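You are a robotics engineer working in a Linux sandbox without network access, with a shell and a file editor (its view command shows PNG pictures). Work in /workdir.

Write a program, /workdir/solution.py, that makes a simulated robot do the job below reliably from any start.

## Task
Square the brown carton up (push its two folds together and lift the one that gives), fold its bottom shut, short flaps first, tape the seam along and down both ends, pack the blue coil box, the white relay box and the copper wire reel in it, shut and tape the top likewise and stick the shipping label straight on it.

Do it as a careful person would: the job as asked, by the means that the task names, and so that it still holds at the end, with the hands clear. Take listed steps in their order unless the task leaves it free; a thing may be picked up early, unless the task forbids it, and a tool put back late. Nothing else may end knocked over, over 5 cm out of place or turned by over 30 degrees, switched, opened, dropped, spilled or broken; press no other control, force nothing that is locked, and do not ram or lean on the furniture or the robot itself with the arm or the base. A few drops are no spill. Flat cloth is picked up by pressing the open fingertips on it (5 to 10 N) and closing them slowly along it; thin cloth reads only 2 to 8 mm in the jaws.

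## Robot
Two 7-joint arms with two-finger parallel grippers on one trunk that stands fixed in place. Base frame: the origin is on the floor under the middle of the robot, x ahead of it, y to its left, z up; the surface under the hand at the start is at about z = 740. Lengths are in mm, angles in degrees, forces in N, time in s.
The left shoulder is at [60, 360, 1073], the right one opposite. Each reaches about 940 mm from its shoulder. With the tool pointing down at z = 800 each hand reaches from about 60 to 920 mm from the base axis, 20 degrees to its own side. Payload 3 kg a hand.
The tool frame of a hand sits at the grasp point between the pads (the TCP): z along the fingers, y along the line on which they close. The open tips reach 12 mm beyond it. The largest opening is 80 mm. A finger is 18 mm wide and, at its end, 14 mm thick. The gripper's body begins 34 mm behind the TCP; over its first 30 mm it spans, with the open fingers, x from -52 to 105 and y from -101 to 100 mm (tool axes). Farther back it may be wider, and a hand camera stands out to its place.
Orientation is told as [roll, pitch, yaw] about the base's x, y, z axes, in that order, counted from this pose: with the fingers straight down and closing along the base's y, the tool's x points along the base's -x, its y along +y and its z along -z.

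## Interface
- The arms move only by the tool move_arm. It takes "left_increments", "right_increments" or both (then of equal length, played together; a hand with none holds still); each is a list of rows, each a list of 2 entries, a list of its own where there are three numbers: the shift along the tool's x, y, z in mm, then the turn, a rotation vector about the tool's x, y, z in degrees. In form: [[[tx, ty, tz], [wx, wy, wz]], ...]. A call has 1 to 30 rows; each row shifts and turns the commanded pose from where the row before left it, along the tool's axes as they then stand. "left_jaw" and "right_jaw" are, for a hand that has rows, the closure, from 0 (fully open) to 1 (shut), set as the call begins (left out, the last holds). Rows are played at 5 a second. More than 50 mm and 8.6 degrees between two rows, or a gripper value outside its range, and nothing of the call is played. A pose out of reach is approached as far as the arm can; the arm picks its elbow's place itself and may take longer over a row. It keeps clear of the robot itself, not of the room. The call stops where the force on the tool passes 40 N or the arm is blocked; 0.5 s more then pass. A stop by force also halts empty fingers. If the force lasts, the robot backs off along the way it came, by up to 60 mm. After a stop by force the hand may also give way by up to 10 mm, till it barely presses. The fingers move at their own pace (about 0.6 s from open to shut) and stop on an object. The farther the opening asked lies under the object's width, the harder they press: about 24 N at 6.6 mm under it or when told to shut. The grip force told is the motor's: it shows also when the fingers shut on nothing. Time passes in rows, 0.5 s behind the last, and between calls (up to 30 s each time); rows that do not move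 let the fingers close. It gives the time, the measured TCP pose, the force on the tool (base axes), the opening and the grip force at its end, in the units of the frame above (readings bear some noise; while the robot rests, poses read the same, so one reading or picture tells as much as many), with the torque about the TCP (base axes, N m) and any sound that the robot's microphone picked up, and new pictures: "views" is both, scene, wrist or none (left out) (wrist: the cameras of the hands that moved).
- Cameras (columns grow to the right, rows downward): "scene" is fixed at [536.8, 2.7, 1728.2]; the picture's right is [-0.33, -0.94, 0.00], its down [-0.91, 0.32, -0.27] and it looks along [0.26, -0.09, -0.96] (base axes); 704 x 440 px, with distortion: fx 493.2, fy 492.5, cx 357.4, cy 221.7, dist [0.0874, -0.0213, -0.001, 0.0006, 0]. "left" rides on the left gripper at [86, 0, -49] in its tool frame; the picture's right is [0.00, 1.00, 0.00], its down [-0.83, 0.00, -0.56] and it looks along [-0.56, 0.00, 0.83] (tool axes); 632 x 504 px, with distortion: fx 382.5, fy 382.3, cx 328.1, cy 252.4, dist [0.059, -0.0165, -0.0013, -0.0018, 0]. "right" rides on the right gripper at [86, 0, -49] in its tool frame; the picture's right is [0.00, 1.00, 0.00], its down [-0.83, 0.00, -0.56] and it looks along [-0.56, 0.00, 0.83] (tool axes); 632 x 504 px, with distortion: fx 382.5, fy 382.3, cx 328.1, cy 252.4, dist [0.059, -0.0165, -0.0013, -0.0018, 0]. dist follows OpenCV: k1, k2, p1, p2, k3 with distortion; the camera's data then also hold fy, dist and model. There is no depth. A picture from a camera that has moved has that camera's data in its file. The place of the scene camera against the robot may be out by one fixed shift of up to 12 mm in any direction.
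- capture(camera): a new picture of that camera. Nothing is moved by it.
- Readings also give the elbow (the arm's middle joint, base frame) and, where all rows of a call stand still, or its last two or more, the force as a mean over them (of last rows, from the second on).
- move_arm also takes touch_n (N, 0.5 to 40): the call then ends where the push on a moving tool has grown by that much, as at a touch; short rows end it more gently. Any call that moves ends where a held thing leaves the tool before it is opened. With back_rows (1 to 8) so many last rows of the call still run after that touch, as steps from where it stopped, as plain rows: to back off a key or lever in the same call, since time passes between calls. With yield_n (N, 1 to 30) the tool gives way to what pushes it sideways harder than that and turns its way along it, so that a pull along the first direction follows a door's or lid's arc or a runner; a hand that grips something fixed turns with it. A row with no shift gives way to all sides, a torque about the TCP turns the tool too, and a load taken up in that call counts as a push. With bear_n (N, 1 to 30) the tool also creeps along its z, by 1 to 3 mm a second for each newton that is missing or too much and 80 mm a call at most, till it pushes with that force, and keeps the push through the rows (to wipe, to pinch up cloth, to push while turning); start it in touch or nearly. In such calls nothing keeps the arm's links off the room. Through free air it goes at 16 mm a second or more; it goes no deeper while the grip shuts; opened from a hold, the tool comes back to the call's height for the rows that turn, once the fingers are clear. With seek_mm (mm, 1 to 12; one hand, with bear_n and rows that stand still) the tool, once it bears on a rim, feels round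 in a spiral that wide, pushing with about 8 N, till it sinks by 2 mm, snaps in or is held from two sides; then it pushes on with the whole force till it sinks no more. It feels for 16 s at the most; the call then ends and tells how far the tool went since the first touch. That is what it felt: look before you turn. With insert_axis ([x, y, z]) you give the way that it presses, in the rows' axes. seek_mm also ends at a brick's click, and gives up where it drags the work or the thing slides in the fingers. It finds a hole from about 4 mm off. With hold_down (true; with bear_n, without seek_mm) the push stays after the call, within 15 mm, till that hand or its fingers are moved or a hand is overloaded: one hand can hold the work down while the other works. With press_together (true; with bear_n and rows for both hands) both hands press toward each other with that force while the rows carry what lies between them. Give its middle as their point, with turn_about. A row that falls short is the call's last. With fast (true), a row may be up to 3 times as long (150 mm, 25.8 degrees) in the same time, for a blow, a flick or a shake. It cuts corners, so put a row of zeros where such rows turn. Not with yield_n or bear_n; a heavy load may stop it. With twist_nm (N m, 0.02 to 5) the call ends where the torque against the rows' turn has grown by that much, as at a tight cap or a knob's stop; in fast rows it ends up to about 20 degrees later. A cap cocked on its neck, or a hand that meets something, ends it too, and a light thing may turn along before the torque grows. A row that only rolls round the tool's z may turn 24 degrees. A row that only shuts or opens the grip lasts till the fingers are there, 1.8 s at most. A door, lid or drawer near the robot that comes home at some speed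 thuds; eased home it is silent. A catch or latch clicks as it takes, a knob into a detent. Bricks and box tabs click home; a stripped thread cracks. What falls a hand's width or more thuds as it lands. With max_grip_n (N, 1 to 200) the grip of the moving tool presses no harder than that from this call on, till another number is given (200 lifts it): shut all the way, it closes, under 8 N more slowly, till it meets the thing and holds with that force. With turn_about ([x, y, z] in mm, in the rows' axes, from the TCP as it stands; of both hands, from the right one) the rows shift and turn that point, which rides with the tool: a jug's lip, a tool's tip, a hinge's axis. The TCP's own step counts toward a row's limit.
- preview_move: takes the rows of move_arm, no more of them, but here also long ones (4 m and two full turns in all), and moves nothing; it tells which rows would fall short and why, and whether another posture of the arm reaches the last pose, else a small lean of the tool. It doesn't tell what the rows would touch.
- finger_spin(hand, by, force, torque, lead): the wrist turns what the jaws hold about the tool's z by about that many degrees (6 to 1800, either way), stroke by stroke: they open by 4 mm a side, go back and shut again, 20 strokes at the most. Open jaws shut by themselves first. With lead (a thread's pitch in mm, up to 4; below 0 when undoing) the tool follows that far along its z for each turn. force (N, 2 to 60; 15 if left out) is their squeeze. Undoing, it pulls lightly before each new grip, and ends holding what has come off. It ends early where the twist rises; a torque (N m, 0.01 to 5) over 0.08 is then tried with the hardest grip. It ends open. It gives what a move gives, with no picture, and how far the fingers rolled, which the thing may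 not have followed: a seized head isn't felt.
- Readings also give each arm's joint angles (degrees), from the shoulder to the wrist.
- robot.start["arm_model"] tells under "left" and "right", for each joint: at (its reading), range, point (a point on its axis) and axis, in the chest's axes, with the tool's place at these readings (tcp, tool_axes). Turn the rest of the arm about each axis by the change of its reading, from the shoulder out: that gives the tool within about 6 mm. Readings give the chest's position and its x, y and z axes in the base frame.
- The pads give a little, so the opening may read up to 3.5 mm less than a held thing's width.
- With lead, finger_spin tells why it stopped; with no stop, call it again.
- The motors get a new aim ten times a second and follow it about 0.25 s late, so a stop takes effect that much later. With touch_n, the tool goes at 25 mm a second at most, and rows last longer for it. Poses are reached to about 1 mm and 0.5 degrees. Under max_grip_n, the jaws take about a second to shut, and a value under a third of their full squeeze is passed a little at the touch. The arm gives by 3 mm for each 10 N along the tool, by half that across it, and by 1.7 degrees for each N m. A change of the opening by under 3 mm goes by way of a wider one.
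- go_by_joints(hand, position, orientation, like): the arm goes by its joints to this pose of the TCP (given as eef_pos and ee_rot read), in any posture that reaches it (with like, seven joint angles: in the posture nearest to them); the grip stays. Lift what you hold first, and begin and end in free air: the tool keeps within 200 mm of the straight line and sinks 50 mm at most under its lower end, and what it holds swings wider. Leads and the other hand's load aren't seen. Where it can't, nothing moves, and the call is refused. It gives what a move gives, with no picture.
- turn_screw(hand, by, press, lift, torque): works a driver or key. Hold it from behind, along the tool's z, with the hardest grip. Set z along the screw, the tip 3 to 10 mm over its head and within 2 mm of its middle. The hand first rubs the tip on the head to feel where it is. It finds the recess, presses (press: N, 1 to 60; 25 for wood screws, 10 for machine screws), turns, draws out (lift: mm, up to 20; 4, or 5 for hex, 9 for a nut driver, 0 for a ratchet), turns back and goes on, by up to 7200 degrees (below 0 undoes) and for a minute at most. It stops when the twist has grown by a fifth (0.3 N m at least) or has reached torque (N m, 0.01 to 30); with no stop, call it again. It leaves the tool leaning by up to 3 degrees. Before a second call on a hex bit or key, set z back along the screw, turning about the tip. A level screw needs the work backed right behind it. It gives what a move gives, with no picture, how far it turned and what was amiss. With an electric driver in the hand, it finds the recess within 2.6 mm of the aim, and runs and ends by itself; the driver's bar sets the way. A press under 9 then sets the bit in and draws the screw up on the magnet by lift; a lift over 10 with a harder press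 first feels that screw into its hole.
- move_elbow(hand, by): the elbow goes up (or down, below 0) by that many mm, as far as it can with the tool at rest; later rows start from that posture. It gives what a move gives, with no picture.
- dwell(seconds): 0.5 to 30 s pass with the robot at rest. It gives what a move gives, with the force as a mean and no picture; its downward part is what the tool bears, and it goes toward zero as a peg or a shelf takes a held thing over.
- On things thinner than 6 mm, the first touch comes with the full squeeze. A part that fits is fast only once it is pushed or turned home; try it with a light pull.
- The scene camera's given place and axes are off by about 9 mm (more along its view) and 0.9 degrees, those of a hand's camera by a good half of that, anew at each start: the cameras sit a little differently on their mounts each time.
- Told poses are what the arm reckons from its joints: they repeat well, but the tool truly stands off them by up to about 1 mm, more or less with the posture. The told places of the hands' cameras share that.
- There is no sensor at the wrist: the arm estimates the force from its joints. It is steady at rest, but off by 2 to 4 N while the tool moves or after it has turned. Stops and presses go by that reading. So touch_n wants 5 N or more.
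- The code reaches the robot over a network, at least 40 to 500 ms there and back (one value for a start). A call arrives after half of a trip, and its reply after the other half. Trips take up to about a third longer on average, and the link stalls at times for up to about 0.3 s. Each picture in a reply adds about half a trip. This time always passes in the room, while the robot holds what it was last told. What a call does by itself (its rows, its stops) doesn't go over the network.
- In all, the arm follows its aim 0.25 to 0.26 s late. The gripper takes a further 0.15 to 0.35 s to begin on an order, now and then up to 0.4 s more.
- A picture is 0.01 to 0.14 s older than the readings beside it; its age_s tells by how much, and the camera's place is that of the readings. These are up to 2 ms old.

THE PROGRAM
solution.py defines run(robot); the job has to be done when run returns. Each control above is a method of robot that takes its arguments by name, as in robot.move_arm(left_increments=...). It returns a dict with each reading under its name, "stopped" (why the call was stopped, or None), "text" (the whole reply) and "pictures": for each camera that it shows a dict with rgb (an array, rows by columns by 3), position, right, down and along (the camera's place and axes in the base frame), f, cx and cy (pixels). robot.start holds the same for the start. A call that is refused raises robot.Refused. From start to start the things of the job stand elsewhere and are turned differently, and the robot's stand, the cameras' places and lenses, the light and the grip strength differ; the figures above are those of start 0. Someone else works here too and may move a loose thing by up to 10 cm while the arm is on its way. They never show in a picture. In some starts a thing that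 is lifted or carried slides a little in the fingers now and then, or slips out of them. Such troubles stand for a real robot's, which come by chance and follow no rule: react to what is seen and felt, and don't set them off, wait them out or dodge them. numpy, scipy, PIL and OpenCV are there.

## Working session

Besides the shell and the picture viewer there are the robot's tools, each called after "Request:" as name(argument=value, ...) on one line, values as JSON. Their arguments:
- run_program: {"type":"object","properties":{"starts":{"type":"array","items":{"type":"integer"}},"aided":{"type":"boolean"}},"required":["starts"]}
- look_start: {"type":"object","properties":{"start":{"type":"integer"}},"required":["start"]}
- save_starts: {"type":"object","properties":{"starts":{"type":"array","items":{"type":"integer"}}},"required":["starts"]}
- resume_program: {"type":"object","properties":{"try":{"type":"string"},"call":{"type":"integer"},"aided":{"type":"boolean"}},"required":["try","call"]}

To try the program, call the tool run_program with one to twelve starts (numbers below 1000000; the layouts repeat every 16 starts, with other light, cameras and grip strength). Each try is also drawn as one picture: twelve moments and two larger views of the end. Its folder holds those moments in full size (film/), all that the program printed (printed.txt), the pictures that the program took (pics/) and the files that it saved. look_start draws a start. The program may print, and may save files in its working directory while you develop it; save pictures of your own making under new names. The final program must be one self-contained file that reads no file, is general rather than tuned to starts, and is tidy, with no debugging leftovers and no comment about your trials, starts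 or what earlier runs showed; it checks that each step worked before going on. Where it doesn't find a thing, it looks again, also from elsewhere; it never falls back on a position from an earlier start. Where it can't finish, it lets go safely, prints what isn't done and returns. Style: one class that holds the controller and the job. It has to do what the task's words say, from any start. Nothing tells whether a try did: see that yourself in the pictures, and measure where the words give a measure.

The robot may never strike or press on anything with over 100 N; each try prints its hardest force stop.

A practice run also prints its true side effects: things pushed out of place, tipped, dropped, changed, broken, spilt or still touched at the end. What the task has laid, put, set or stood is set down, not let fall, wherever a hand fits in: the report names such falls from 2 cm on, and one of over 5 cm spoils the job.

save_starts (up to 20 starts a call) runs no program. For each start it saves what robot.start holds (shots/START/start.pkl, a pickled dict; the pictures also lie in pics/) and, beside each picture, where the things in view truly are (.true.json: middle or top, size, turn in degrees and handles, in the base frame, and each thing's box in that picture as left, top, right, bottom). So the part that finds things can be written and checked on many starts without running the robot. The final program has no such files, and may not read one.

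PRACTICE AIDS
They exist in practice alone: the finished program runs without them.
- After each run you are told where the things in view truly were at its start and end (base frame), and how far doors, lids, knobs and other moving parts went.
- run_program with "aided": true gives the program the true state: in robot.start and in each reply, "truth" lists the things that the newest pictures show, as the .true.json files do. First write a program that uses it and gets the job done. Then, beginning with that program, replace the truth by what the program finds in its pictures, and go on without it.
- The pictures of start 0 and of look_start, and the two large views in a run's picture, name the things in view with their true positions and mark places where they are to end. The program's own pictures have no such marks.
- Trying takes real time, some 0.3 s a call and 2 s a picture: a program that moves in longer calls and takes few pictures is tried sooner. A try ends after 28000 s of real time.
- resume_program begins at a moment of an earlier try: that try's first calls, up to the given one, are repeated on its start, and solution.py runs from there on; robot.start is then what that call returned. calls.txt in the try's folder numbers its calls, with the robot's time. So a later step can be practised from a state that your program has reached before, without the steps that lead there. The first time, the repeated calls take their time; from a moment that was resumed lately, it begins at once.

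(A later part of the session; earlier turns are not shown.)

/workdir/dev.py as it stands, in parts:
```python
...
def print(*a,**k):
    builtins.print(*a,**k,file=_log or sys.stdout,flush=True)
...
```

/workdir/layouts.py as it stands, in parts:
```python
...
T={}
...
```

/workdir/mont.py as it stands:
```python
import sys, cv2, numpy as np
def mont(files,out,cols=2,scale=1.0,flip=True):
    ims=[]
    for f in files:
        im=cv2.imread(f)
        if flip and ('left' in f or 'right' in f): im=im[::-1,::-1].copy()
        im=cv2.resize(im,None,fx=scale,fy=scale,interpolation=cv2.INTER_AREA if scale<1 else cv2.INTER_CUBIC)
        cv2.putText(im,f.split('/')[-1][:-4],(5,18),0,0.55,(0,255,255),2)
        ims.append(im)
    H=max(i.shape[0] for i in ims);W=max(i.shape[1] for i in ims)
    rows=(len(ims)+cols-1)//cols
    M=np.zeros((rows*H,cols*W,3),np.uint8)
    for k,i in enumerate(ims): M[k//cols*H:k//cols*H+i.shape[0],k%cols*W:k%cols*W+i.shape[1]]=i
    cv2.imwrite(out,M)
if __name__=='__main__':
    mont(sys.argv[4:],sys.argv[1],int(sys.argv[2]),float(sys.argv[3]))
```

View /workdir/pics/a.png

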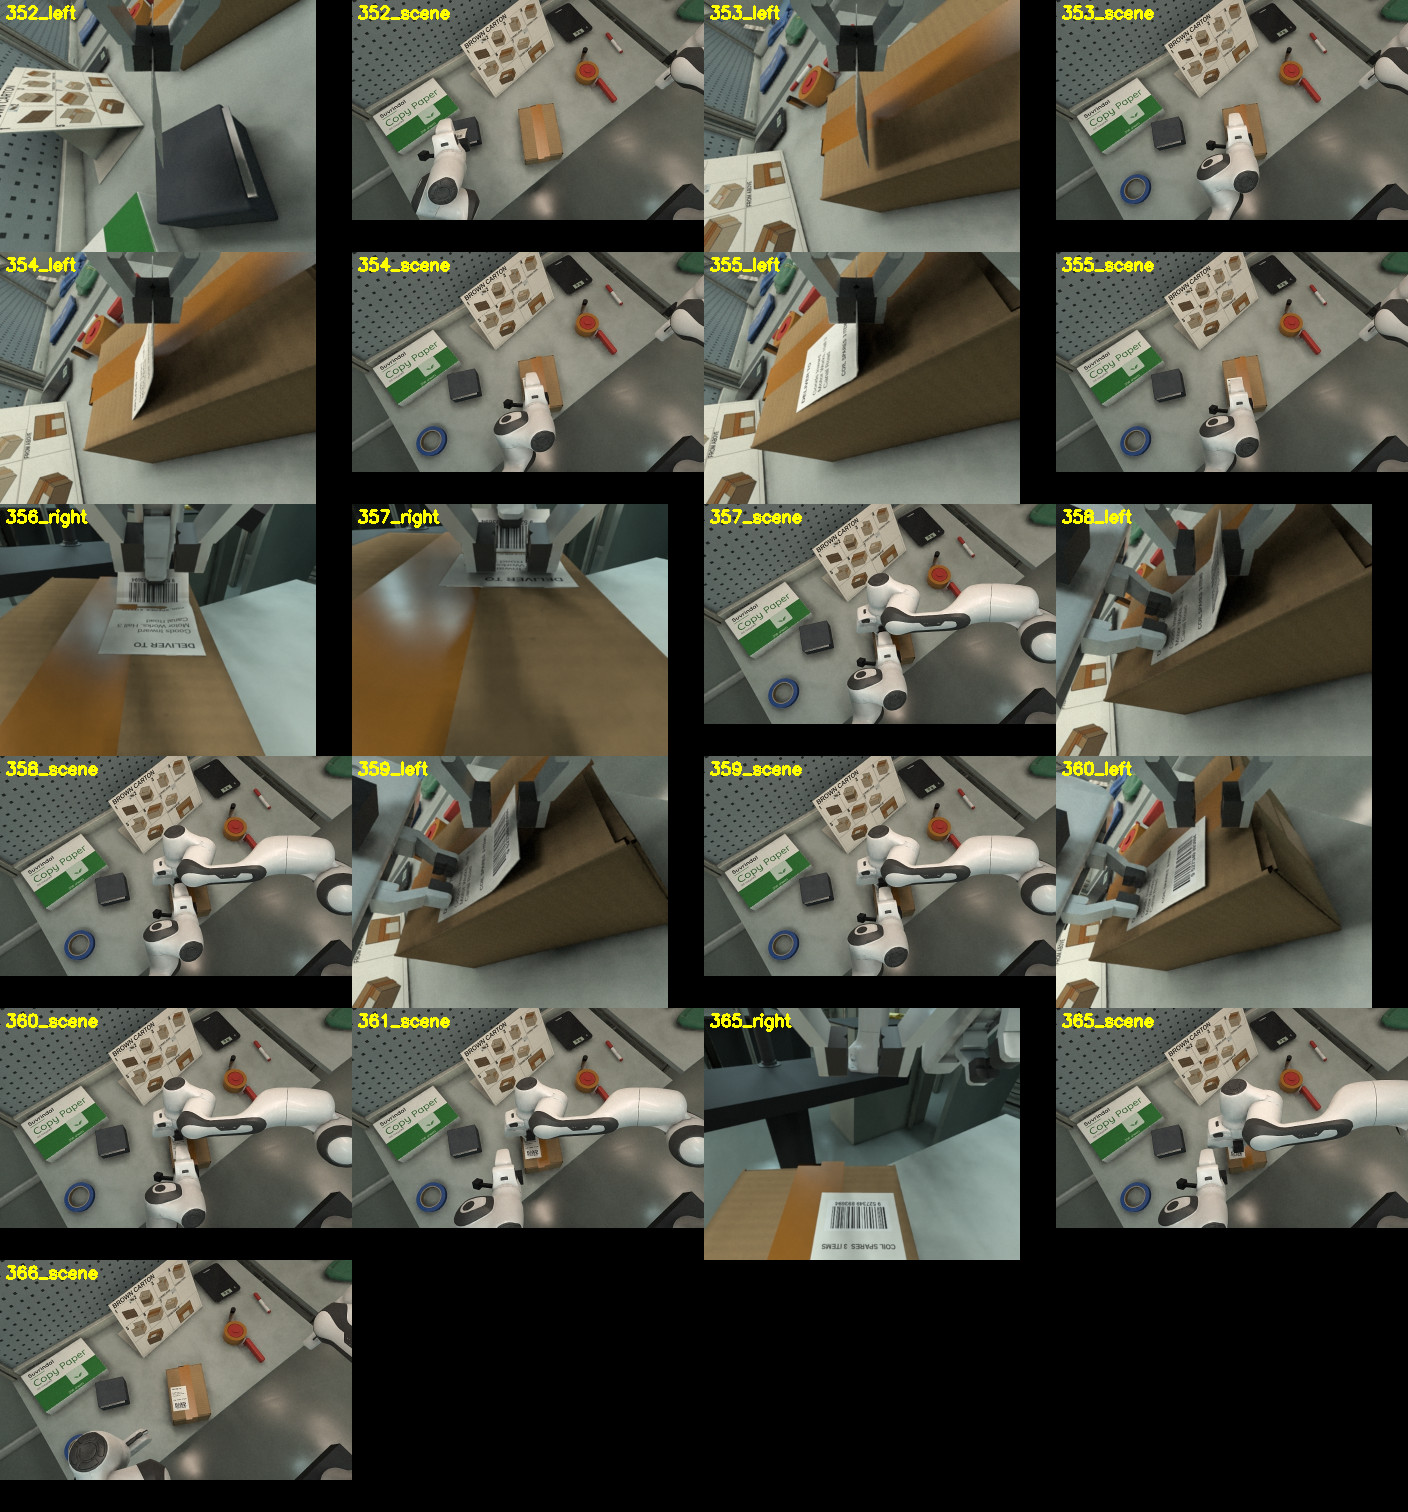

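```bash
cd /workdir; for n in 012 019 020 026 033 034 035; do echo "#### $n"; tail -n +4 runs/${n}_start9/solution.py; done
```

```text
#### 012
def run(robot):
    j=J(robot)
    b=j.truth['blue coil box']; P=V(*b['centre']); Rb=rot([0,0,(b['yaw']+90+40)%180-90-40])
    j.move(left=[(P+Z*100,Rb),(P+Z*3,Rb)],left_jaw=0,right=(V(600,-450,1000),rot([0,0,0])))
    j.grip(left_jaw=1); T=V(620,150,762); D=rot([0,0,0])
    j.move(left=[(P+Z*80,Rb),(T+Z*80,D),(T,D)],step=30); j.grip(left_jaw=0); j.move(left=(T+Z*120,D),views='scene')
    c=j.truth['brown carton']; O=V(*c['centre'][:2],740); a=np.radians(c['yaw']+90)
    u=V(np.cos(a),np.sin(a),0); w=np.cross(Z,u)
    def RL(t): return frame(turn(u,-t)@-Z,w)
    def RR(t): return frame(turn(u,t)@-Z,w)
    K=(-9,0,12); KR=(9,0,12)
    L=O+w*110; C=O-w*260; B=O-w*110+Z*3.5
    def arc(t,pre=0): t=np.radians(t); return B-w*(150*np.cos(t)+3.5*np.sin(t)-pre)+Z*(150*np.sin(t)-8)
    def rep(n): print('>>',n,j.F('left'),j.F('right'),j.last['stopped'],j.extra()); j.angles()
    j.move(left=[tip(L+w*12+Z*120,RL(0),K),tip(L+w*10+Z*1.5,RL(0),K)],right=[tip(C-w*12+Z*120,RR(0),KR),tip(C-w*10+Z*1.5,RR(0),KR)],left_jaw=.3,right_jaw=.3); rep('down')
    j.move(left=tip(L-w*12+Z*1.5,RL(0),K),right=tip(C+w*12+Z*1.5,RR(0),KR),step=5,hold=2); rep('push')
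    j.move(right=tip(C+w*12+Z*26,RR(0),KR),step=6,hold=2); rep('lift')
    j.move(left=tip(L-w*4+Z*1.5,RL(0),K),right=tip(arc(20,6),RR(0),KR),step=6,hold=2); rep(20)
    j.move(right=[tip(arc(t,4),RR(0),KR) for t in (25,30,35,40,45)],step=10,hold=2); rep(45)
    j.move(left=tip(L-w*2+Z*8,RL(22),K),step=10,hold=2); rep('tilt')
    for t in (60,75,85):
        j.move(right=[tip(arc(x,2),RR(0),KR) for x in (t-10,t-5,t)],step=10,hold=2); rep(t)
    j.snap()
#### 019
def run(robot):
    j=J(robot); j.snap(); j.angles()
    c=j.truth['brown carton']; a=np.radians(c['yaw']+90)
    u=V(np.cos(a),np.sin(a),0); w=np.cross(Z,u)
    def RL(t): return frame(turn(u,-t)@-Z,w)
    O=V(*c['centre'][:2],740); th=j.truth['brown carton left wall']['now']
    B=O-w*110+Z*3.5; g=50
    def Rv(t,rad=0,lat=0):
        al=np.interp(t,[90,150],[15,0]); R=frame(turn(u,al)@-Z,-u)
        ta=np.radians(t); aa=np.radians(al)
        d=-np.cos(ta)*w+np.sin(ta)*Z; C=B+150*d; drop=g*np.sin(aa)
        if t<90-al: off=-3.5*np.sin(ta)-drop*np.tan(aa)*-1
        else: off=-3.5/np.sin(ta)+(drop-3.5)/np.tan(ta)
        off=max(off,-25)
        tipR=C+Z*(3.5-drop)+w*(off+lat)-d*rad
        return tip(tipR,R,(0,-g/2,12))
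    K=(-9,0,12); L=O+w*113.5+Z*4
    j.move(left=[tip(L+w*15+Z*100,RL(0),K),tip(L+w*10,RL(0),K)],right=[(Rv(th,-10,-10)[0]+Z*50,Rv(th)[1]),Rv(th,-3,-8)],right_jaw=1-g/80); j.angles()
    j.move(left=tip(L-w*2,RL(12),K),right=Rv(th,2,2),step=5,hold=2); j.angles()
    j.move(left=tip(L-w*1+Z*4,RL(24),K),right=[Rv(t,3,2) for t in(60,66,72)],step=10,hold=2); j.angles()
    j.move(right=[Rv(t,6,1) for t in(77,82)],step=10,hold=2); j.angles()
    j.move(left=[tip(L+w*20+Z*10,RL(24),K),tip(L+w*70+Z*150,RL(24),K),tip(L+w*250+Z*250,RL(0),K)]); j.angles()
    for t in (95,110,125,140,155,165,172):
        j.move(right=[Rv(x,6) for x in(t-8,t-4,t)],step=10,hold=2); j.angles()
    j.snap()
    for t in (150,120,100,90,80):
        j.move(right=[Rv(x,0) for x in(t+10,t)],step=15,hold=1); j.angles()
    p,R=j.cmd['right']; j.move(right=(p+Z*100-w*30,R)); j.angles()
    j.snap()
#### 020
def run(robot):
    j=J(robot); j.snap(); j.angles()
    c=j.truth['brown carton']; az=c['yaw']+90; u,w=axes(az)
    O=V(*c['centre'][:2],740); th=j.truth['brown carton left wall']['now']
    P=O+Z*115-w*112/np.tan(np.radians(th)); H=113.5
    j.move(**both([sqpose(P+Z*140,az,H+35,20),sqpose(P+Z*60,az,H+25,50),sqpose(P,az,H+15,50)]),left_jaw=.45,right_jaw=.45); j.angles(); j.q()
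    j.move(**sqpose(P,az,H-5,50),step=6,hold=2); j.angles()
    C0=P-Z*36.5; C1=V(650,-130,0)
    def at(b,up,half=H-5):
        k=b/90; a=az*(1-k); u,w=axes(a); r=np.radians(b)
        C=C0*(1-k)+C1*k; C[2]=740+127*np.sin(r)+78.5*np.cos(r)+up
        return sqpose(C+turn(w,b)@Z*36.5,a,half,50-b)
    j.move(**both([at(0,6),at(10,6),at(20,6),at(30,6)]),step=15,deg=5); j.angles(); j.q()
    j.move(**both([at(b,6) for b in(40,50,60)]),step=15,deg=5); j.angles(); j.q()
    j.move(**both([at(b,6) for b in(70,80,90)]),step=15,deg=5); j.angles(); j.q()
    j.move(**at(90,-1),step=4,hold=2); j.angles(); j.snap()
    j.move(**at(90,-1,H+20),step=10); j.angles()
    j.move(**both([sqpose(C1+Z*1000,0,H+50,-10),sqpose(C1+Z*1100,0,H+200,0,0)])); j.angles(); j.snap()
#### 026
def run(robot):
    j=J(robot); j.snap(); j.angles()
    C0=V(650,-129,0); C=V(680,-120,0); AZ=-30
    def g(k,z):
        u,w=axes(60*k); return (C0*(1-k)+C*k-u*76.7+Z*z,frame(-Z,w))
    j.move(right=[g(0,1060),g(0,975)],right_jaw=.3); j.grip(right_jaw=1); j.angles()
    j.move(right=[g(k,976) for k in(.2,.4,.6,.8,1)],step=15,deg=5); j.angles()
    j.grip(right_jaw=.5); j.move(right=g(1,1060)); j.snap(); j.angles()
    C,az=centre(j); print(C,az); s,w=axes(az); H=C+Z*917
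    def lp(a,r,t,gap=0):
        a=np.radians(a); t=np.radians(t); o={}
        for h,g in(('left',1),('right',-1)):
            d=Z*np.cos(a)-g*w*np.sin(a); n=-g*w*np.cos(a)-Z*np.sin(a)
            o[h]=tip(H+g*w*75+d*r+n*gap,frame(-Z*np.cos(t)-g*w*np.sin(t),g*w),(9,0,12))
        return o
    j.move(**both([lp(0,110,20,12),lp(0,58,20,12)]),left_jaw=.3,right_jaw=.3); j.angles(); j.q()
    j.move(**both([lp(-a,58,np.interp(a,[0,60],[20,5])) for a in range(0,91,10)]),step=15,hold=2); j.angles()
    j.move(**both([lp(-60,65,5,5),lp(-30,75,5,10),lp(-30,130,15,10)]),step=20); j.snap(); j.angles()
    C,az=centre(j); print(C,az); s,w=axes(az); H=C+Z*913
    def S(a,r,tl,tr,gap=0): return dict(left=flap_pose(H-s*110,-s,a,r,tl,gap),right=flap_pose(H+s*110,s,a,r,tr,gap))
    j.move(**both([S(0,115,30,8,18),S(0,58,30,8,15)])); j.angles(); j.q()
    r=lambda a: np.interp(a,[20,80],[58,40])
    j.move(**both([S(a,r(a),28,np.interp(a,[0,80],[8,18])) for a in range(0,131,10)]),step=12,hold=5); j.angles(); j.q()
    j.move(**both([S(100,40,28,18),S(70,40,28,18,8),S(70,40,28,10,70)]),step=15); j.angles()
    j.move(right=flap_pose(H+s*30-w*75,-w,0,110,30,90)); j.snap(); j.angles()
    C,az=centre(j); print(C,az); s,w=axes(az); H=C+Z*917
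    Rh=frame(-Z-w*.15,w)
    j.move(left=[tip(H+w*40+Z*85,Rh),tip(H+w*40+Z*50,Rh)],left_jaw=0); j.angles()
    for k in range(2):
        j.move(left=tip(H+w*40-Z*34,Rh),step=12); j.angles(); j.wait(15)
        j.move(left=tip(H+w*40+Z*50,Rh),step=20); j.angles()
    j.snap()
#### 033
def run(robot):
    j=J(robot); az=-29.5; s,w=axes(az); T=V(701,-131.5,920.5)
    p,R=j.pose('left')
    f,_=axes(-8); P=V(719.8,-518.5,770); Rg=frame(-Z,-f)
    j.move(right=[gun(T-s*180-w*60+Z*60,az,48),(P+Z*260,Rg),(P+Z*30,Rg)],left=[(p+Z*50+w*30,R),(V(600,200,1050),rot([0,0,0])),(V(600,200,1050),rot([0,0,0]))],step=35,deg=7); j.q()
    j.move(right=(P,Rg),step=10,hold=1); j.grip(right_jaw=.25); j.move(right=(P+Z*200,Rg)); j.snap(); print(j.truth['red tape gun'])
    j.move(left=look(T-s*260+Z*60,T-s*113-Z*30),views='wrist')
    j.move(left=(V(600,200,1050),rot([0,0,0])))
    H=78.5
    def pose(C,az,b,G,half,phi): 
        u,w=axes(az); return sqpose(C+turn(w,b)@(u*G[0]+Z*G[1]),az,half,phi-b)
    C0=V(701,-131.5,866); C1=V(670,-130,866); G=(-20,15)
    j.move(**both([pose(C0+Z*130,az,0,G,H+40,25),pose(C0,az,0,G,H+15,25)]),left_jaw=.45,right_jaw=.45); j.angles()
    j.move(**pose(C0,az,0,G,H-5,25),step=6,hold=2); j.angles()
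    j.move(**both([pose(C0+(C1-C0)*k+Z*up,az*(1-k),0,G,H-5,25) for k,up in((0,5),(.33,5),(.66,5),(1,5),(1,-1))]),step=15,deg=5); j.angles()
    j.move(**pose(C1,0,0,G,H+15,25),step=10); j.snap(); j.angles()
    G=(0,0)
    j.move(**both([pose(C1,0,0,G,H+15,p) for p in(0,-20,-45)])); j.q()
    j.move(**pose(C1,0,0,G,H-5,-45),step=6,hold=2); j.angles()
    def at(b,up,half=H-5):
        r=np.radians(b); return pose(V(670-b*.3,-130,740+126*np.cos(r)+113.5*np.sin(r)+up),0,-b,G,half,-45)
    j.move(**both([at(b,6) for b in range(0,91,10)]),step=15,deg=5); j.angles(); j.q()
    j.move(**at(90,-1),step=4,hold=1); j.move(**at(90,-1,H+15),step=10); j.snap(); j.angles()
    C2=V(643,-130,853.5); G=(25,25)
    j.move(**both([pose(C2,0,0,G,H+15,p) for p in(20,0,-20,-45)])); j.q()
    j.move(**pose(C2,0,0,G,H-5,-45),step=6,hold=2); j.angles()
    def at(b,up,half=H-5):
        r=np.radians(b); return pose(V(643+b*.45,-130,740+113.5*np.cos(r)+54.5*np.sin(r)+up),0,-b,G,half,-45)
    j.move(**both([at(b,6) for b in range(0,91,10)]),step=15,deg=5); j.angles(); j.q()
    j.move(**at(90,-1),step=4,hold=1); j.move(**at(90,-1,H+20),step=10); j.snap(); j.angles()
    j.move(**both([at(90,130,H+50),sqpose(V(600,-130,1050),0,H+220,0,0)])); j.snap(); j.angles()
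#### 034
def run(robot):
    j=J(robot); j.snap(); j.angles()
    c=j.truth['brown carton']; print(c); az0=(c['yaw']+90)%180-90; s,w=axes(az0); s1,w1=axes(c['yaw'])
    C0=V(655,-130,0); C=V(680,-120,0); AZ=-30
    for n,t in j.truth.items():
        if 'carton' in n: print(n,{k:v for k,v in t.items() if k in('centre','now','top','yaw','tilt')})
    def g(k,z):
        u,w=axes(az0+(AZ-az0)*k); return (C0*(1-k)+C*k-w*76.7+Z*z,frame(-Z,-u))
    j.move(right=[g(0,990),g(0,901)],right_jaw=.3); j.grip(right_jaw=1); j.angles()
    j.move(right=[g(k,902) for k in(.33,.66,1)],step=15,deg=5); j.angles()
    j.grip(right_jaw=.5); j.move(right=g(1,990)); j.snap(); j.angles()
    s,w=axes(AZ); H=C+Z*843
    def lp(a,r,t,gap=0):
        a=np.radians(a); t=np.radians(t); o={}
        for h,g in(('left',1),('right',-1)):
            d=Z*np.cos(a)-g*w*np.sin(a); n=-g*w*np.cos(a)-Z*np.sin(a)
            o[h]=tip(H+g*w*75+d*r+n*gap,frame(-Z*np.cos(t)-g*w*np.sin(t),g*w),(9,0,12))
        return o
    j.move(**both([lp(0,110,20,12),lp(0,58,20,12)]),left_jaw=.3,right_jaw=.3); j.angles(); j.q()
    j.move(**both([lp(-a,58,np.interp(a,[0,60],[20,5])) for a in range(0,111,10)]),step=15,hold=2); j.angles()
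    j.move(**both([lp(-70,65,5,5),lp(-40,75,5,10),lp(-30,130,15,10)]),step=20)
    j.move(left=(V(600,200,1050),rot([0,0,0])),right=(V(520,-560,1050),rot([0,0,0]))); j.snap(); j.angles()
    for n,t in j.truth.items():
        print(n,{k:v for k,v in t.items() if k in('centre','now','top','yaw','tilt')})
#### 035
def run(robot):
    j=J(robot); j.snap(); j.angles()
    C=V(680.5,-119.5,0); s,w=axes(-30); H=C+Z*839.5
    def sp(a,r,t,gap=0):
        a=np.radians(a); o={}
        for h,g,tt in(('left',-1,t),('right',1,min(t,8))):
            e=g*s; d=Z*np.cos(a)+e*np.sin(a); n=-e*np.cos(a)+Z*np.sin(a); tt=np.radians(tt)
            o[h]=tip(H+e*110+d*r+n*gap,frame(-Z*np.cos(tt)-e*np.sin(tt),e),(9,0,12))
        return o
    j.move(**both([sp(0,130,10,12),sp(0,58,10,12)]),left_jaw=.3,right_jaw=.3); j.angles(); j.q()
    j.move(**both([sp(a,58,np.interp(a,[0,60],[8,0])) for a in range(0,111,10)]),step=15,hold=2); j.angles()
    j.move(**both([sp(70,65,0,5),sp(40,75,0,10),sp(20,140,0,10)]),step=20)
    j.move(left=(V(600,200,1050),rot([0,0,0])),right=(V(520,-560,1050),rot([0,0,0]))); j.snap(); j.angles()
    def hand(e,p): p=np.radians(p); return frame(-Z*np.cos(p)-e*np.sin(p),-e)
    for name,hh,wd,p,off,w0,s0,ro,dep in(('blue coil box',36,52,-10,24,44,62,25,12),('white relay box',34,45,-14,10,47,-4,0,13),('copper wire reel',40,50,33,0,-35,-4,0,16)):
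        t=j.truth[name]; a=(t['yaw']-30+90)%180-90+30 if 'box' in name else 60
        e,_=axes(a); G=V(*t['centre'][:2],740.4+hh-dep)+e*off; R=hand(e,p)
        j.move(left=[tip(G+Z*120,R),tip(G,R)],left_jaw=0); j.grip(left_jaw=1); j.q()
        R1=hand(w,p); R2=turn(w,-ro)@R1; r=np.radians(ro)
        T=C+w*w0+s*s0+Z*(749+wd/2*np.sin(r)+(hh-dep)*np.cos(r)+3)
        up=T.copy(); up[2]=930
        j.move(left=[tip(G+Z*170,R),tip(up,R2),tip(T+Z*40,R2)]); j.angles(); j.q()
        j.move(left=tip(T,R2),step=8,hold=3); j.angles(); j.snap(); j.snap('left')
        j.grip(left_jaw=1-(wd+(22 if ro else 10))/80)
        j.move(left=[tip(T-R2[:,2]*25,R2),tip(up-s*ro,R2)],step=20); j.snap(); j.angles(); print(j.truth[name])
    j.move(left=(V(600,200,1050),rot([0,0,0]))); j.snap(); j.angles()
```

```bash
cd /workdir; for n in 036 038 039 040 041 044 045; do echo "#### $n"; tail -n +4 runs/${n}_start9/solution.py; done; cat kin.py vis.py layouts.py
```

```text
#### 036
def run(robot):
    j=J(robot); j.snap(); j.angles()
    C=V(679.5,-118.5,0); s,w=axes(-30.5)
    def hand(e,p): p=np.radians(p); return frame(-Z*np.cos(p)-e*np.sin(p),-e)
    for name,hh,wd,p,off,w0,s0,ro,dep,z in(('blue coil box',36,52,-20,30,50,60,27,12,786),('white relay box',34,45,-20,15,50,-6,0,12,775),('copper wire reel',40,50,33,0,-35,-6,0,16,772)):
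        t=j.truth[name]; a=(t['yaw']-60+90)%180-90+60 if 'box' in name else 150
        e,_=axes(a); G=V(*t['centre'][:2],740.4+hh-dep)+e*off; R=hand(e,p)
        j.move(left=[tip(G+Z*120,R),tip(G,R)],left_jaw=0); j.grip(left_jaw=1)
        R1=hand(w,p); R2=turn(w,-ro)@R1; r=np.radians(ro)
        T=C+w*w0+s*s0+Z*z
        up=T.copy(); up[2]=930
        j.move(left=[tip(G+Z*170,R),tip(up,R2),tip(T+Z*40,R2)]); j.q()
        j.move(left=tip(T,R2),step=8,hold=3); j.angles()
        j.grip(left_jaw=1-(wd+(22 if ro else 10))/80)
        j.move(left=[tip(T+Z*20-s*ro*.3,R2),tip(up-s*ro,R2)],step=20); j.snap(); j.angles(); print(j.truth[name]['centre'])
    j.move(left=(V(600,200,1050),rot([0,0,0]))); j.snap(); j.angles()
#### 038
def run(robot):
    j=J(robot); j.snap(); j.angles()
    j.joints('left',V(600,200,1050),rot([0,0,0]),like=[0,10,0,110,0,60,0])
    C,az=mid(j); print(C,az); s,w=axes(az); H=C+Z*839.5
    def S(a,r,tl,tr,gap=0,up=0): return {h:(p+Z*up,R) for h,(p,R) in dict(left=flap2(H-s*110,-s,a,r,tl,gap*1.8 if gap==12 else gap),right=flap2(H+s*110,s,a,r,tr,gap)).items()}
    j.move(**both([S(-61,58,28,-8,12,110),S(-61,58,28,-8,12)]),left_jaw=.3,right_jaw=.3); j.angles(); j.q()
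    j.move(**both([S(a,58,28,-8+(a+61)/8,-3) for a in range(-60,1,10)]),step=12); j.angles(); j.q()
    r=lambda a: np.interp(a,[20,80],[58,40])
    j.move(**both([S(a,r(a),28,np.interp(a,[0,80],[1,18])) for a in range(10,131,10)]),step=12,hold=5); j.angles(); j.q()
    j.move(**both([S(100,40,28,18),S(70,40,28,18,8),S(70,40,28,5,60)]),step=15); j.angles()
    j.move(right=flap_pose(H+s*30-w*75,-w,0,110,30,90)); j.snap(); j.angles()
    C,az=mid(j); print(C,az); s,w=axes(az); H=C+Z*843
    Rh=frame(-Z+s*.1-w*.05,w)
    j.move(left=[tip(H+w*40+Z*85,Rh),tip(H+w*40+Z*50,Rh)],left_jaw=0); j.angles()
    j.move(left=tip(H+w*40-Z*20,Rh),step=12); j.angles()
    def Rr(a,r,t,gap=0): return flap2(H-w*75+s*20,-w,a,r,t,gap)
    p,R=Rr(-61,60,42,24)
    j.move(right=[(p+Z*70,R),(p,R)],right_jaw=.5); j.angles()
    j.move(right=[Rr(a,58,42,-2) for a in range(-60,46,15)],step=15); j.angles()
    j.move(right=[Rr(a,50,42) for a in (55,65,75,85,92,96)],step=10); j.angles(); j.q()
    j.move(left=[tip(H+w*40+Z*15,Rh),tip(H+w*60+Z*70,Rh),tip(H+w*100-s*60+Z*100,Rh)]); j.snap(); j.angles()
    C,az=mid(j); print(C,az); s,w=axes(az); H=C+Z*843
    Rw=frame(-Z+s*1.0,-s); g=44
    def L(a,gap=0,up=0):
        r=np.radians(a)
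        if a<0: p=H+w*(75-76*np.sin(r)+3.5*np.cos(r)-2)+Z*(76*np.cos(r)-18)
        else: p=H+w*(75-58*np.sin(r)+3.5*np.cos(r))+Z*(58*np.cos(r)+3.5*np.sin(r))
        return tip(p+w*(gap-g/2)-s*85+Z*up,Rw,(9,0,12))
    j.move(left=[L(-59,18,70),L(-59,18)],left_jaw=1-g/80); j.angles()
    j.move(left=[L(a) for a in range(-60,46,15)],step=15); j.angles()
    j.move(left=[L(a) for a in (55,65,75,85,92,98)]+[L(98,0,-3)],step=10,hold=2); j.angles(); j.q()
    p,R=j.pose('right'); j.move(right=[(p+Z*50-w*30,R),(p+Z*130-w*200,R),(V(520,-560,1050),rot([0,0,0]))],right_jaw=.25); j.angles(); j.snap(); j.snap('left')
#### 039
def run(robot):
    j=J(robot); j.snap()
    C,az=mid(j); az=-32.3; print(C,az); s,w=axes(az); T=C+Z*846.5
    p,R=j.pose('left'); j.cmd['left']=(p-Z*8,R)
    j.move(left=(p-Z*12,R))
    g=j.truth['red tape gun']; f,_=axes(g['yaw']); P=V(*g['handles'][0])+f*57; Rg=frame(-Z,-f)
    j.move(right=[(P+Z*120,Rg),(P,Rg)]); j.grip(right_jaw=1)
    j.move(right=[(P+Z*200,Rg),gun(T+s*150-w*150+Z*20,az,80),gun(T+s*150+Z*20,az,88),gun(T+s*140-Z*72,az,88)],step=30,deg=6); j.q()
    def go(pts,**k):
        j.move(right=[roll(T,az,*p) for p in pts],step=8,deg=4,hold=3,**k)
        F=np.array(j.last.get('right_mean force',[0,0,0])); print('    Fs,Fw,Fz',V(F@s,F@w,F[2]),'Tw %.2f'%(np.array(j.last['right_wrist_torque'])@w))
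    go([(125,-72,90,88,0),(113.5,-72,90,88,6)]); j.angles()
    go([(113.5,-30,90,88,6),(113.5,0,90,86,5)]); j.angles()
    go([(113.5,0,b,86-(90-b)/9,5) for b in (70,45,20,0)]+[(100,0,0,74,7),(60,0,0,68,7),(0,0,0,65,7)]); j.angles()
    p,R=j.pose('left')
    def L(h,a=-20): return flap_pose(T-Z*3.5+w*75+s*a,w,90,22,42,h)
    j.move(left=[(p+Z*25-s*10,R),(p+Z*40+w*110-s*20,R),L(40)],left_jaw=.5); j.angles()
    j.move(left=L(-9),step=10); j.angles(); j.q()
    go([(-50,0,0,55,7),(-105,0,0,46,7)]+[(-113.5,0,-b,45-b/18,5) for b in (0,20,40,60,75,90)]); j.angles()
    go([(-113.5,-25,-90,40,6),(-113.5,-72,-90,40,6)]); j.angles(); j.q()
    for g in(44,48,52,56,60):
        go([(-113.5,-72,-90,g,5)]); j.angles()
        if j.last.get('heard'): break
    go([(-135,-72,-90,g,0),(-175,-60,-90,g,0)]); j.angles()
    p,R=j.pose('left')
    j.move(right=[gun(T-s*180-w*60+Z*100,az,48),(P+Z*260,Rg),(P+Z*30,Rg)],left=[(p+Z*50+w*30,R),(V(600,200,1050),rot([0,0,0])),(V(600,200,1050),rot([0,0,0]))],step=35,deg=7); j.q()
    j.move(right=(P,Rg),step=10,hold=1); j.grip(right_jaw=.25); j.move(right=(P+Z*200,Rg)); j.snap()
    j.move(right=look(T+s*220-w*90+Z*90,T+s*113-Z*40,up=-Z),views='wrist')
    j.move(right=(V(520,-560,1050),rot([0,0,0])))
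    j.move(left=look(T-s*230+Z*90,T-s*113-Z*40,up=-Z),views='wrist')
    j.move(left=(V(600,200,1050),rot([0,0,0]))); j.snap()
#### 040
def run(robot):
    j=J(robot); az=-32.3; s,w=axes(az); T=V(680.5,-121.5,844.75)
    j.last=robot.move_elbow(hand='right',by=150); print(j.last['right_elbow']); j.q(); j.cmd['right']=j.pose('right')
    def go(pts,**k):
        j.move(right=[gun(T+s*a+Z*h,az,g) for a,h,g in pts],step=8,deg=4,hold=3,**k)
        F=np.array(j.last.get('right_mean force',[0,0,0])); print('    ',pts[-1],'Fs,Fw,Fz',V(F@s,F@w,F[2]),'Tw %.2f'%(np.array(j.last['right_wrist_torque'])@w))
    go([(135,-60,88)]); go([(124,-60,88)]); go([(115,-60,88)])
    for h in(-45,-30,-15,-3): go([(115,h,88)])
    for b in np.radians([30,60,90]): go([(113.5+2*np.cos(b),-3+10*np.sin(b),86-b*6)])
    go([(105,7,75)]); go([(60,7,68)]); go([(0,7,65)]); j.q(); j.snap()
#### 041
def run(robot):
    j=J(robot); az=-32.3; s,w=axes(az); T=V(680.5,-121.5,844.75)
    j.cmd['right']=gun(T+Z*7,az,65)
    def rep():
        F=np.array(j.last.get('right_mean force',[0,0,0])); print('    Fs,Fw,Fz',V(F@s,F@w,F[2]),'Tw %.2f'%(np.array(j.last['right_wrist_torque'])@w))
    def go(pts,**k):
        j.move(right=[roll(T,az,*p) for p in pts],step=8,deg=4,hold=3,**k); rep()
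    p,R=j.pose('left'); j.cmd['left']=(p-Z*12,R)
    def L(h,a=-20): return flap_pose(T-Z*3.5+w*75+s*a,w,90,22,42,h)
    j.move(left=[(p+Z*25-s*10,R),(p+Z*40+w*110-s*20,R),L(40)],left_jaw=.5)
    j.move(left=L(-7),step=10)
    go([(-50,0,0,55,7),(-105,0,0,46,7)]); go([(-113.5,0,-b,45-b/18,6) for b in (0,20,40,60,75,90)])
    go([(-113.5,-25,-90,40,7),(-113.5,-75,-90,40,7)]); j.q()
    for g in(43,46,49,52,56,60):
        go([(-113.5,-75,-90,g,6)])
        if 'snap' in str(j.last.get('heard')): break
    go([(-135,-72,-90,g,0),(-175,-60,-90,g,0)])
    p,R=j.pose('left'); f,_=axes(-8); P=V(719.8,-518.5,769); Rg=frame(-Z,-f)
    j.move(right=[gun(T-s*180-w*60+Z*100,az,48),(P+Z*260,Rg),(P+Z*30,Rg)],left=[(p+Z*50+w*30,R),(V(600,200,1050),rot([0,0,0])),(V(600,200,1050),rot([0,0,0]))],step=35,deg=7); j.q()
    j.move(right=(P,Rg),step=10,hold=1); j.grip(right_jaw=.25); j.move(right=(P+Z*200,Rg))
    j.move(right=look(T+s*220-w*90+Z*90,T+s*113-Z*40,up=-Z),views='wrist')
    j.move(right=(V(520,-560,1050),rot([0,0,0])))
    j.move(left=look(T-s*230+Z*90,T-s*113-Z*40,up=-Z),views='wrist')
    j.move(left=(V(600,200,1050),rot([0,0,0]))); j.snap()
#### 044
def run(robot):
    j=J(robot); az=-32.3; s,w=axes(az); T=V(680.5,-121.5,844.75)
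    j.cmd['right']=roll(T,az,-113.5,0,-90,40,6)
    def go(pts,**k):
        j.move(right=[roll(T,az,*p) for p in pts],step=8,deg=4,hold=3,**k)
        F=np.array(j.last.get('right_mean force',[0,0,0])); print('    ',pts[-1],V(F@s,F@w,F[2]),'Tw %.2f'%(np.array(j.last['right_wrist_torque'])@w))
    go([(-113.5,-8,-90,38,12),(-113.5,-18,-90,36,19)])
    for h in(-38,): go([(-113.5,h,-90,36,19)])
    for g in(40,44,48,52):
        go([(-113.5,-38,-90,g,16)])
        if 'snap' in str(j.last.get('heard')): break
    go([(-150,-45,-90,g,0)])
    j.move(right=gun(T-s*130-w*250+Z*20,az,48))
    j.move(left=[(j.pose('left')[0]+Z*60,j.pose('left')[1]),look(T-s*230+Z*90,T-s*113-Z*40,up=-Z)],views='wrist')
#### 045
def run(robot):
    j=J(robot); j.snap(); t=j.truth['shipping label']; print(t)
    d,_=axes(t['yaw']-90); L=V(*t['centre']); left=np.cross(d,Z)
    def H(d,t): t=np.radians(t); return frame(-d*np.cos(t)-Z*np.sin(t),np.cross(d,Z))
    R=H(d,45); P=L+d*32
    j.move(left=[tip(P+d*45+Z*80,R),tip(P+d*45,R)],left_jaw=1-44/80,views='wrist'); j.q()
    j.move(left=tip(P,R),step=12,views='wrist')
    j.grip(left_jaw=1,views='wrist')
    for a,h in((0,10),(0,30),(0,70),(0,130)):
        j.move(left=tip(P+d*a+Z*h,R),step=10,hold=2,views='both'); print([ (t['centre'],t['yaw'],t['tilt']) for t in j.last.get('truth') or [] if 'label' in t['name']])
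import numpy as np, pickle
from scipy.spatial.transform import Rotation as Rot
def rodr(a,t):
    K=np.array([[0,-a[2],a[1]],[a[2],0,-a[0]],[-a[1],a[0],0]])
    return np.eye(3)+np.sin(t)*K+(1-np.cos(t))*K@K
def logR(R):
    v=np.array([R[2,1]-R[1,2],R[0,2]-R[2,0],R[1,0]-R[0,1]])/2; s=np.linalg.norm(v); c=(np.trace(R)-1)/2
    if s<1e-6: return v if c>0 else Rot.from_matrix(R).as_rotvec()
    return v/s*np.arctan2(s,c)
class Arm:
    def __init__(s,m,chest=(0,0,1073.)):
        s.at=np.array(m['at']); s.rng=np.array(m['range']); s.pt=np.array(m['point'])+chest
        s.ax=np.array(m['axis']); s.ax/=np.linalg.norm(s.ax,axis=1)[:,None]
        s.tcp=np.array(m['tcp'])+chest; s.R=Rot.from_matrix(np.array(m['tool_axes']).T).as_matrix()
    def fk(s,q):
        R=np.eye(3); t=np.zeros(3); P=[];A=[]
        for i in range(7):
            P.append(R@s.pt[i]+t); A.append(R@s.ax[i])
            r=rodr(s.ax[i],np.radians(q[i]-s.at[i]))
            t=t+R@(s.pt[i]-r@s.pt[i]); R=R@r
        return R@s.tcp+t,R@s.R,np.array(P),np.array(A)
    def ik(s,p,R,q,rest=None,it=60,gain=0.1):
        q=np.array(q,float)
        for k in range(it):
            pc,Rc,P,A=s.fk(q)
            e=np.r_[(p-pc)/300,logR(R@Rc.T)]
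            Jm=np.vstack([np.cross(A,pc-P).T/300,A.T])
            Ji=Jm.T@np.linalg.inv(Jm@Jm.T+1e-3*np.eye(6))
            dq=Ji@e
            if rest is not None and k<it-8:
                mid=s.rng.mean(1); half=(s.rng[:,1]-s.rng[:,0])/2; u=(q-mid)/half
                g=np.radians(rest-q)*np.array([.2,.2,1,.2,.3,.2,.05])-2*u**9
                dq+=(np.eye(7)-Ji@Jm)@g*gain*3
            elif np.linalg.norm(e)<1e-3: break
            m=np.abs(dq).max()
            if m>.3: dq*=.3/m
            q=np.clip(q+np.degrees(dq),s.rng[:,0],s.rng[:,1])
        pc,Rc,P,A=s.fk(q)
        return q,np.linalg.norm(p-pc),np.degrees(np.linalg.norm(logR(R@Rc.T)))
_m=pickle.load(open('/workdir/shots/0/start.pkl','rb'))['arm_model']
ARM={h:Arm(_m[h]) for h in _m}
REST=np.array([10,20,0,100,0,60,0.])
def solve(h,p,R,q=None,show=True):
    a=ARM[h]; best=None
    seeds=[q] if q is not None else [REST+np.array([0,0,0,0,q5,0,q7]) for q7 in(-150,-60,0,80) for q5 in (-60,0,60)]
    for s0 in seeds:
        q1,e,d=a.ik(np.array(p,float),R,s0,REST)
        c=e+d*3+0.002*np.abs(q1-REST)[:6].sum()
        if best is None or c<best[0]: best=(c,q1,e,d)
    _,q1,e,d=best
    P=a.fk(q1)[2]
    if show: print(h[0],np.round(p),'q',np.round(q1),'err %.1f %.1f'%(e,d),'elbow',P[3].round(),'wrist',P[5].round())
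    return q1,e,d
def sweep(h,p,R,q0,n=60,st=4):
    a=ARM[h]; big=Arm.__new__(Arm); big.__dict__=dict(a.__dict__); big.rng=a.rng*0+[-400,400]
    q,e,d=big.ik(np.array(p,float),R,q0,None,200); out=[]
    for sg in(1,-1):
        qq=q.copy(); prev=None; L=[]
        for i in range(n):
            pc,Rc,P,A=big.fk(qq); L.append((qq.copy(),P[3].copy()))
            nv=np.linalg.svd(np.vstack([np.cross(A,pc-P).T/300,A.T]))[2][-1]
            if prev is None: nv*=sg*np.sign(nv[2])
            elif nv@prev<0: nv=-nv
            prev=nv; qq=big.ik(np.array(p,float),R,qq+nv*st,None,20)[0]
        out=L[::-1]+out[1:] if sg==-1 else L
    return [(q,el,np.min(np.minimum(q-a.rng[:,0],a.rng[:,1]-q))) for q,el in out]
import numpy as np, cv2, json
def load(path):
    c=json.load(open(path[:-4]+'.json')); c['rgb']=cv2.imread(path)[:,:,::-1]; return c
def KD(c): return np.array([[c['f'],0,c['cx']],[0,c['fy'],c['cy']],[0,0,1.]]),np.array(c['dist'],float)
def axes(c): return np.array([c['right'],c['down'],c['along']],float)
def proj(c,P):
    P=np.asarray(P,float); q=(P-np.array(c['position']))@axes(c).T
    x=q[...,0]/q[...,2]; y=q[...,1]/q[...,2]; k1,k2,p1,p2,k3=c['dist']; r=x*x+y*y; g=1+k1*r+k2*r*r
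    return np.stack([c['f']*(x*g+2*p1*x*y+p2*(r+2*x*x))+c['cx'],c['fy']*(y*g+p1*(r+2*y*y)+2*p2*x*y)+c['cy']],-1)
def ray(c,px):
    K,D=KD(c); n=cv2.undistortPoints(np.array(px,float).reshape(-1,1,2),K,D).reshape(-1,2)
    return np.c_[n,np.ones(len(n))]@axes(c)
def onz(c,px,z):
    d=ray(c,px); o=np.array(c['position']); return o+d*((z-o[2])/d[:,2])[:,None]
def ortho(c,o,ex,ey,nx,ny,res):
    a,b=np.meshgrid(np.arange(nx)*res,np.arange(ny)*res)
    m=proj(c,np.array(o,float)+a[...,None]*np.array(ex)+b[...,None]*np.array(ey)).astype(np.float32)
    return cv2.remap(np.ascontiguousarray(c['rgb']),m[...,0],m[...,1],cv2.INTER_CUBIC)
import json,glob,numpy as np,cv2
T={}
for s in range(16):
    d={}
    for f in glob.glob(f'shots/{s}/pics/*.true.json'):
        for t in json.load(open(f))['things']: d[t['name']]=t
    T[s]=d
if __name__=='__main__':
    S=0.32; W,H=int(1300*S),int(620*S)
    M=np.full((H*4,W*4,3),255,np.uint8)
    for s,d in T.items():
        im=M[s//4*H:s//4*H+H,s%4*W:s%4*W+W]
        def px(p): return (int((520-p[1])*S),int((1120-p[0])*S))
        def rect(c,sz,yaw,col,off=(0,0)):
            a=np.radians(yaw); e=np.array([np.cos(a),np.sin(a)]); f=np.array([-e[1],e[0]])
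            P=[np.array(c[:2])+e*(off[0]+i*sz[0]/2)+f*(off[1]+k*sz[1]/2) for i,k in((1,1),(1,-1),(-1,-1),(-1,1))]
            cv2.polylines(im,[np.array([px(p) for p in P])],True,col,1)
        for y in range(-700,500,100): cv2.line(im,px((500,y)),px((1120,y)),(200,200,200) if y else (120,120,120))
        for x in range(600,1120,100): cv2.line(im,px((x,520)),px((x,-780)),(220,220,220))
        for n,t in d.items():
            if n=='brown carton': rect(t['centre'],(370,254),t['yaw'],(0,90,160),(75,0))
            elif 'carton' in n or 'size' not in t: continue
            else: rect(t['centre'],t['size'],t['yaw'],(255,0,0) if 'blue' in n else (0,0,255) if 'gun' in n else (0,150,0) if n in('white relay box','copper wire reel') else (0,0,0))
        cv2.putText(im,str(s),(3,15),0,.5,(0,0,0),1); cv2.rectangle(im,(0,0),(W-1,H-1),(0,0,0))
    cv2.imwrite('pics/a.png',M)
    print(sorted({n for d in T.values() for n in d}))
```

```bash
cd /workdir; python3 layouts.py; python3 mont.py pics/b.png 4 0.56 $(for s in 0 1 2 3 4 5 6 7 8 9 10 11 12 13 14 15; do ls shots/$s/pics/*scene.png; done); python3 - <<'E'
import sys; sys.path.insert(0,'.')
from layouts import T
for n,t in T[9].items():
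    print(n,{k:v for k,v in t.items() if k not in('box','name')})
E
```

```text
['blue coil box', 'brown carton', 'brown carton back bottom flap', 'brown carton back top flap', 'brown carton back wall', 'brown carton front bottom flap', 'brown carton front top flap', 'brown carton inside', 'brown carton left bottom flap', 'brown carton left top flap', 'brown carton left wall', 'brown carton right bottom flap', 'copper wire reel', 'label feeder', 'masking tape', 'red tape gun', 'shipping label', 'white relay box']
brown carton {'centre': [694.0, -136.0, 742.0], 'size': [220.0, 101.0, 4.0], 'yaw': -81.0, 'tilt': 0, 'foot_top_z': [740.0, 743.0]}
blue coil box {'centre': [724.0, 60.0, 758.0], 'size': [95.0, 52.0, 36.0], 'yaw': -120.0, 'tilt': 0, 'foot_top_z': [740.0, 776.0]}
brown carton inside {'top': [650.0, -143.0, 818.0], 'size': [208.0, 138.0], 'yaw': -81.0}
white relay box {'centre': [668.0, 259.0, 757.0], 'size': [70.0, 45.0, 34.0], 'yaw': 141.0, 'tilt': 0, 'foot_top_z': [740.0, 774.0]}
copper wire reel {'centre': [762.0, 212.0, 760.0], 'size': [50.0, 50.0, 40.0], 'yaw': -32.0, 'tilt': 0, 'foot_top_z': [740.0, 780.0]}
shipping label {'centre': [864.0, 142.0, 815.0], 'size': [64.0, 100.0, 0.0], 'yaw': -114.0, 'tilt': 0, 'foot_top_z': [814.0, 816.0]}
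brown carton left bottom flap {'centre': [604.0, -115.0, 748.0], 'handles': [[579.0, -143.0, 749.0]], 'moves': 'turns', 'axis': [0.16, -0.99, 0.03], 'pivot': [642.0, -109.0, 748.0], 'now': 0.0, 'shut_open': [90.0, 0.0]}
brown carton front bottom flap {'centre': [606.0, -150.0, 742.0], 'handles': [[571.0, -119.0, 742.0]], 'moves': 'turns', 'axis': [-0.16, 0.99, 0.0], 'pivot': [644.0, -144.0, 742.0], 'now': 0.0, 'shut_open': [90.0, 0.0]}
brown carton back bottom flap {'centre': [629.0, -298.0, 751.0], 'handles': [[606.0, -338.0, 751.0]], 'moves': 'turns', 'axis': [0.16, -0.99, 0.0], 'pivot': [667.0, -292.0, 751.0], 'now': 0.0, 'shut_open': [90.0, 0.0]}
brown carton left wall {'centre': [688.0, -101.0, 748.0], 'moves': 'turns', 'axis': [-0.99, -0.16, 0.0], 'pivot': [700.0, -175.0, 749.0], 'now': 2.0, 'shut_open': [90.0, 0.0]}
masking tape {'centre': [790.0, 355.0, 752.0], 'size': [112.0, 112.0, 25.0], 'yaw': -90.0, 'tilt': 0, 'foot_top_z': [740.0, 765.0]}
brown carton back wall {'centre': [717.0, -284.0, 751.0], 'moves': 'turns', 'axis': [-0.99, -0.16, 0.0], 'pivot': [734.0, -393.0, 749.0], 'now': 178.0, 'shut_open': [90.0, 0.0]}
label feeder {'centre': [894.0, 129.0, 777.0], 'size': [120.0, 118.0, 75.0], 'yaw': -114.0, 'tilt': 0, 'foot_top_z': [740.0, 815.0]}
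brown carton left top flap {'centre': [772.0, -88.0, 748.0], 'handles': [[802.0, -83.0, 748.0]], 'moves': 'turns', 'axis': [-0.16, 0.99, -0.03], 'pivot': [734.0, -94.0, 748.0], 'now': 0.0, 'shut_open': [90.0, 0.0]}
brown carton front top flap {'centre': [781.0, -122.0, 742.0], 'handles': [[811.0, -117.0, 742.0]], 'moves': 'turns', 'axis': [0.16, -0.99, 0.0], 'pivot': [744.0, -128.0, 742.0], 'now': 0.0, 'shut_open': [90.0, 0.0]}
brown carton back top flap {'centre': [805.0, -270.0, 751.0], 'handles': [[834.0, -266.0, 751.0]], 'moves': 'turns', 'axis': [-0.16, 0.99, 0.0], 'pivot': [767.0, -276.0, 751.0], 'now': 0.0, 'shut_open': [90.0, 0.0]}
```

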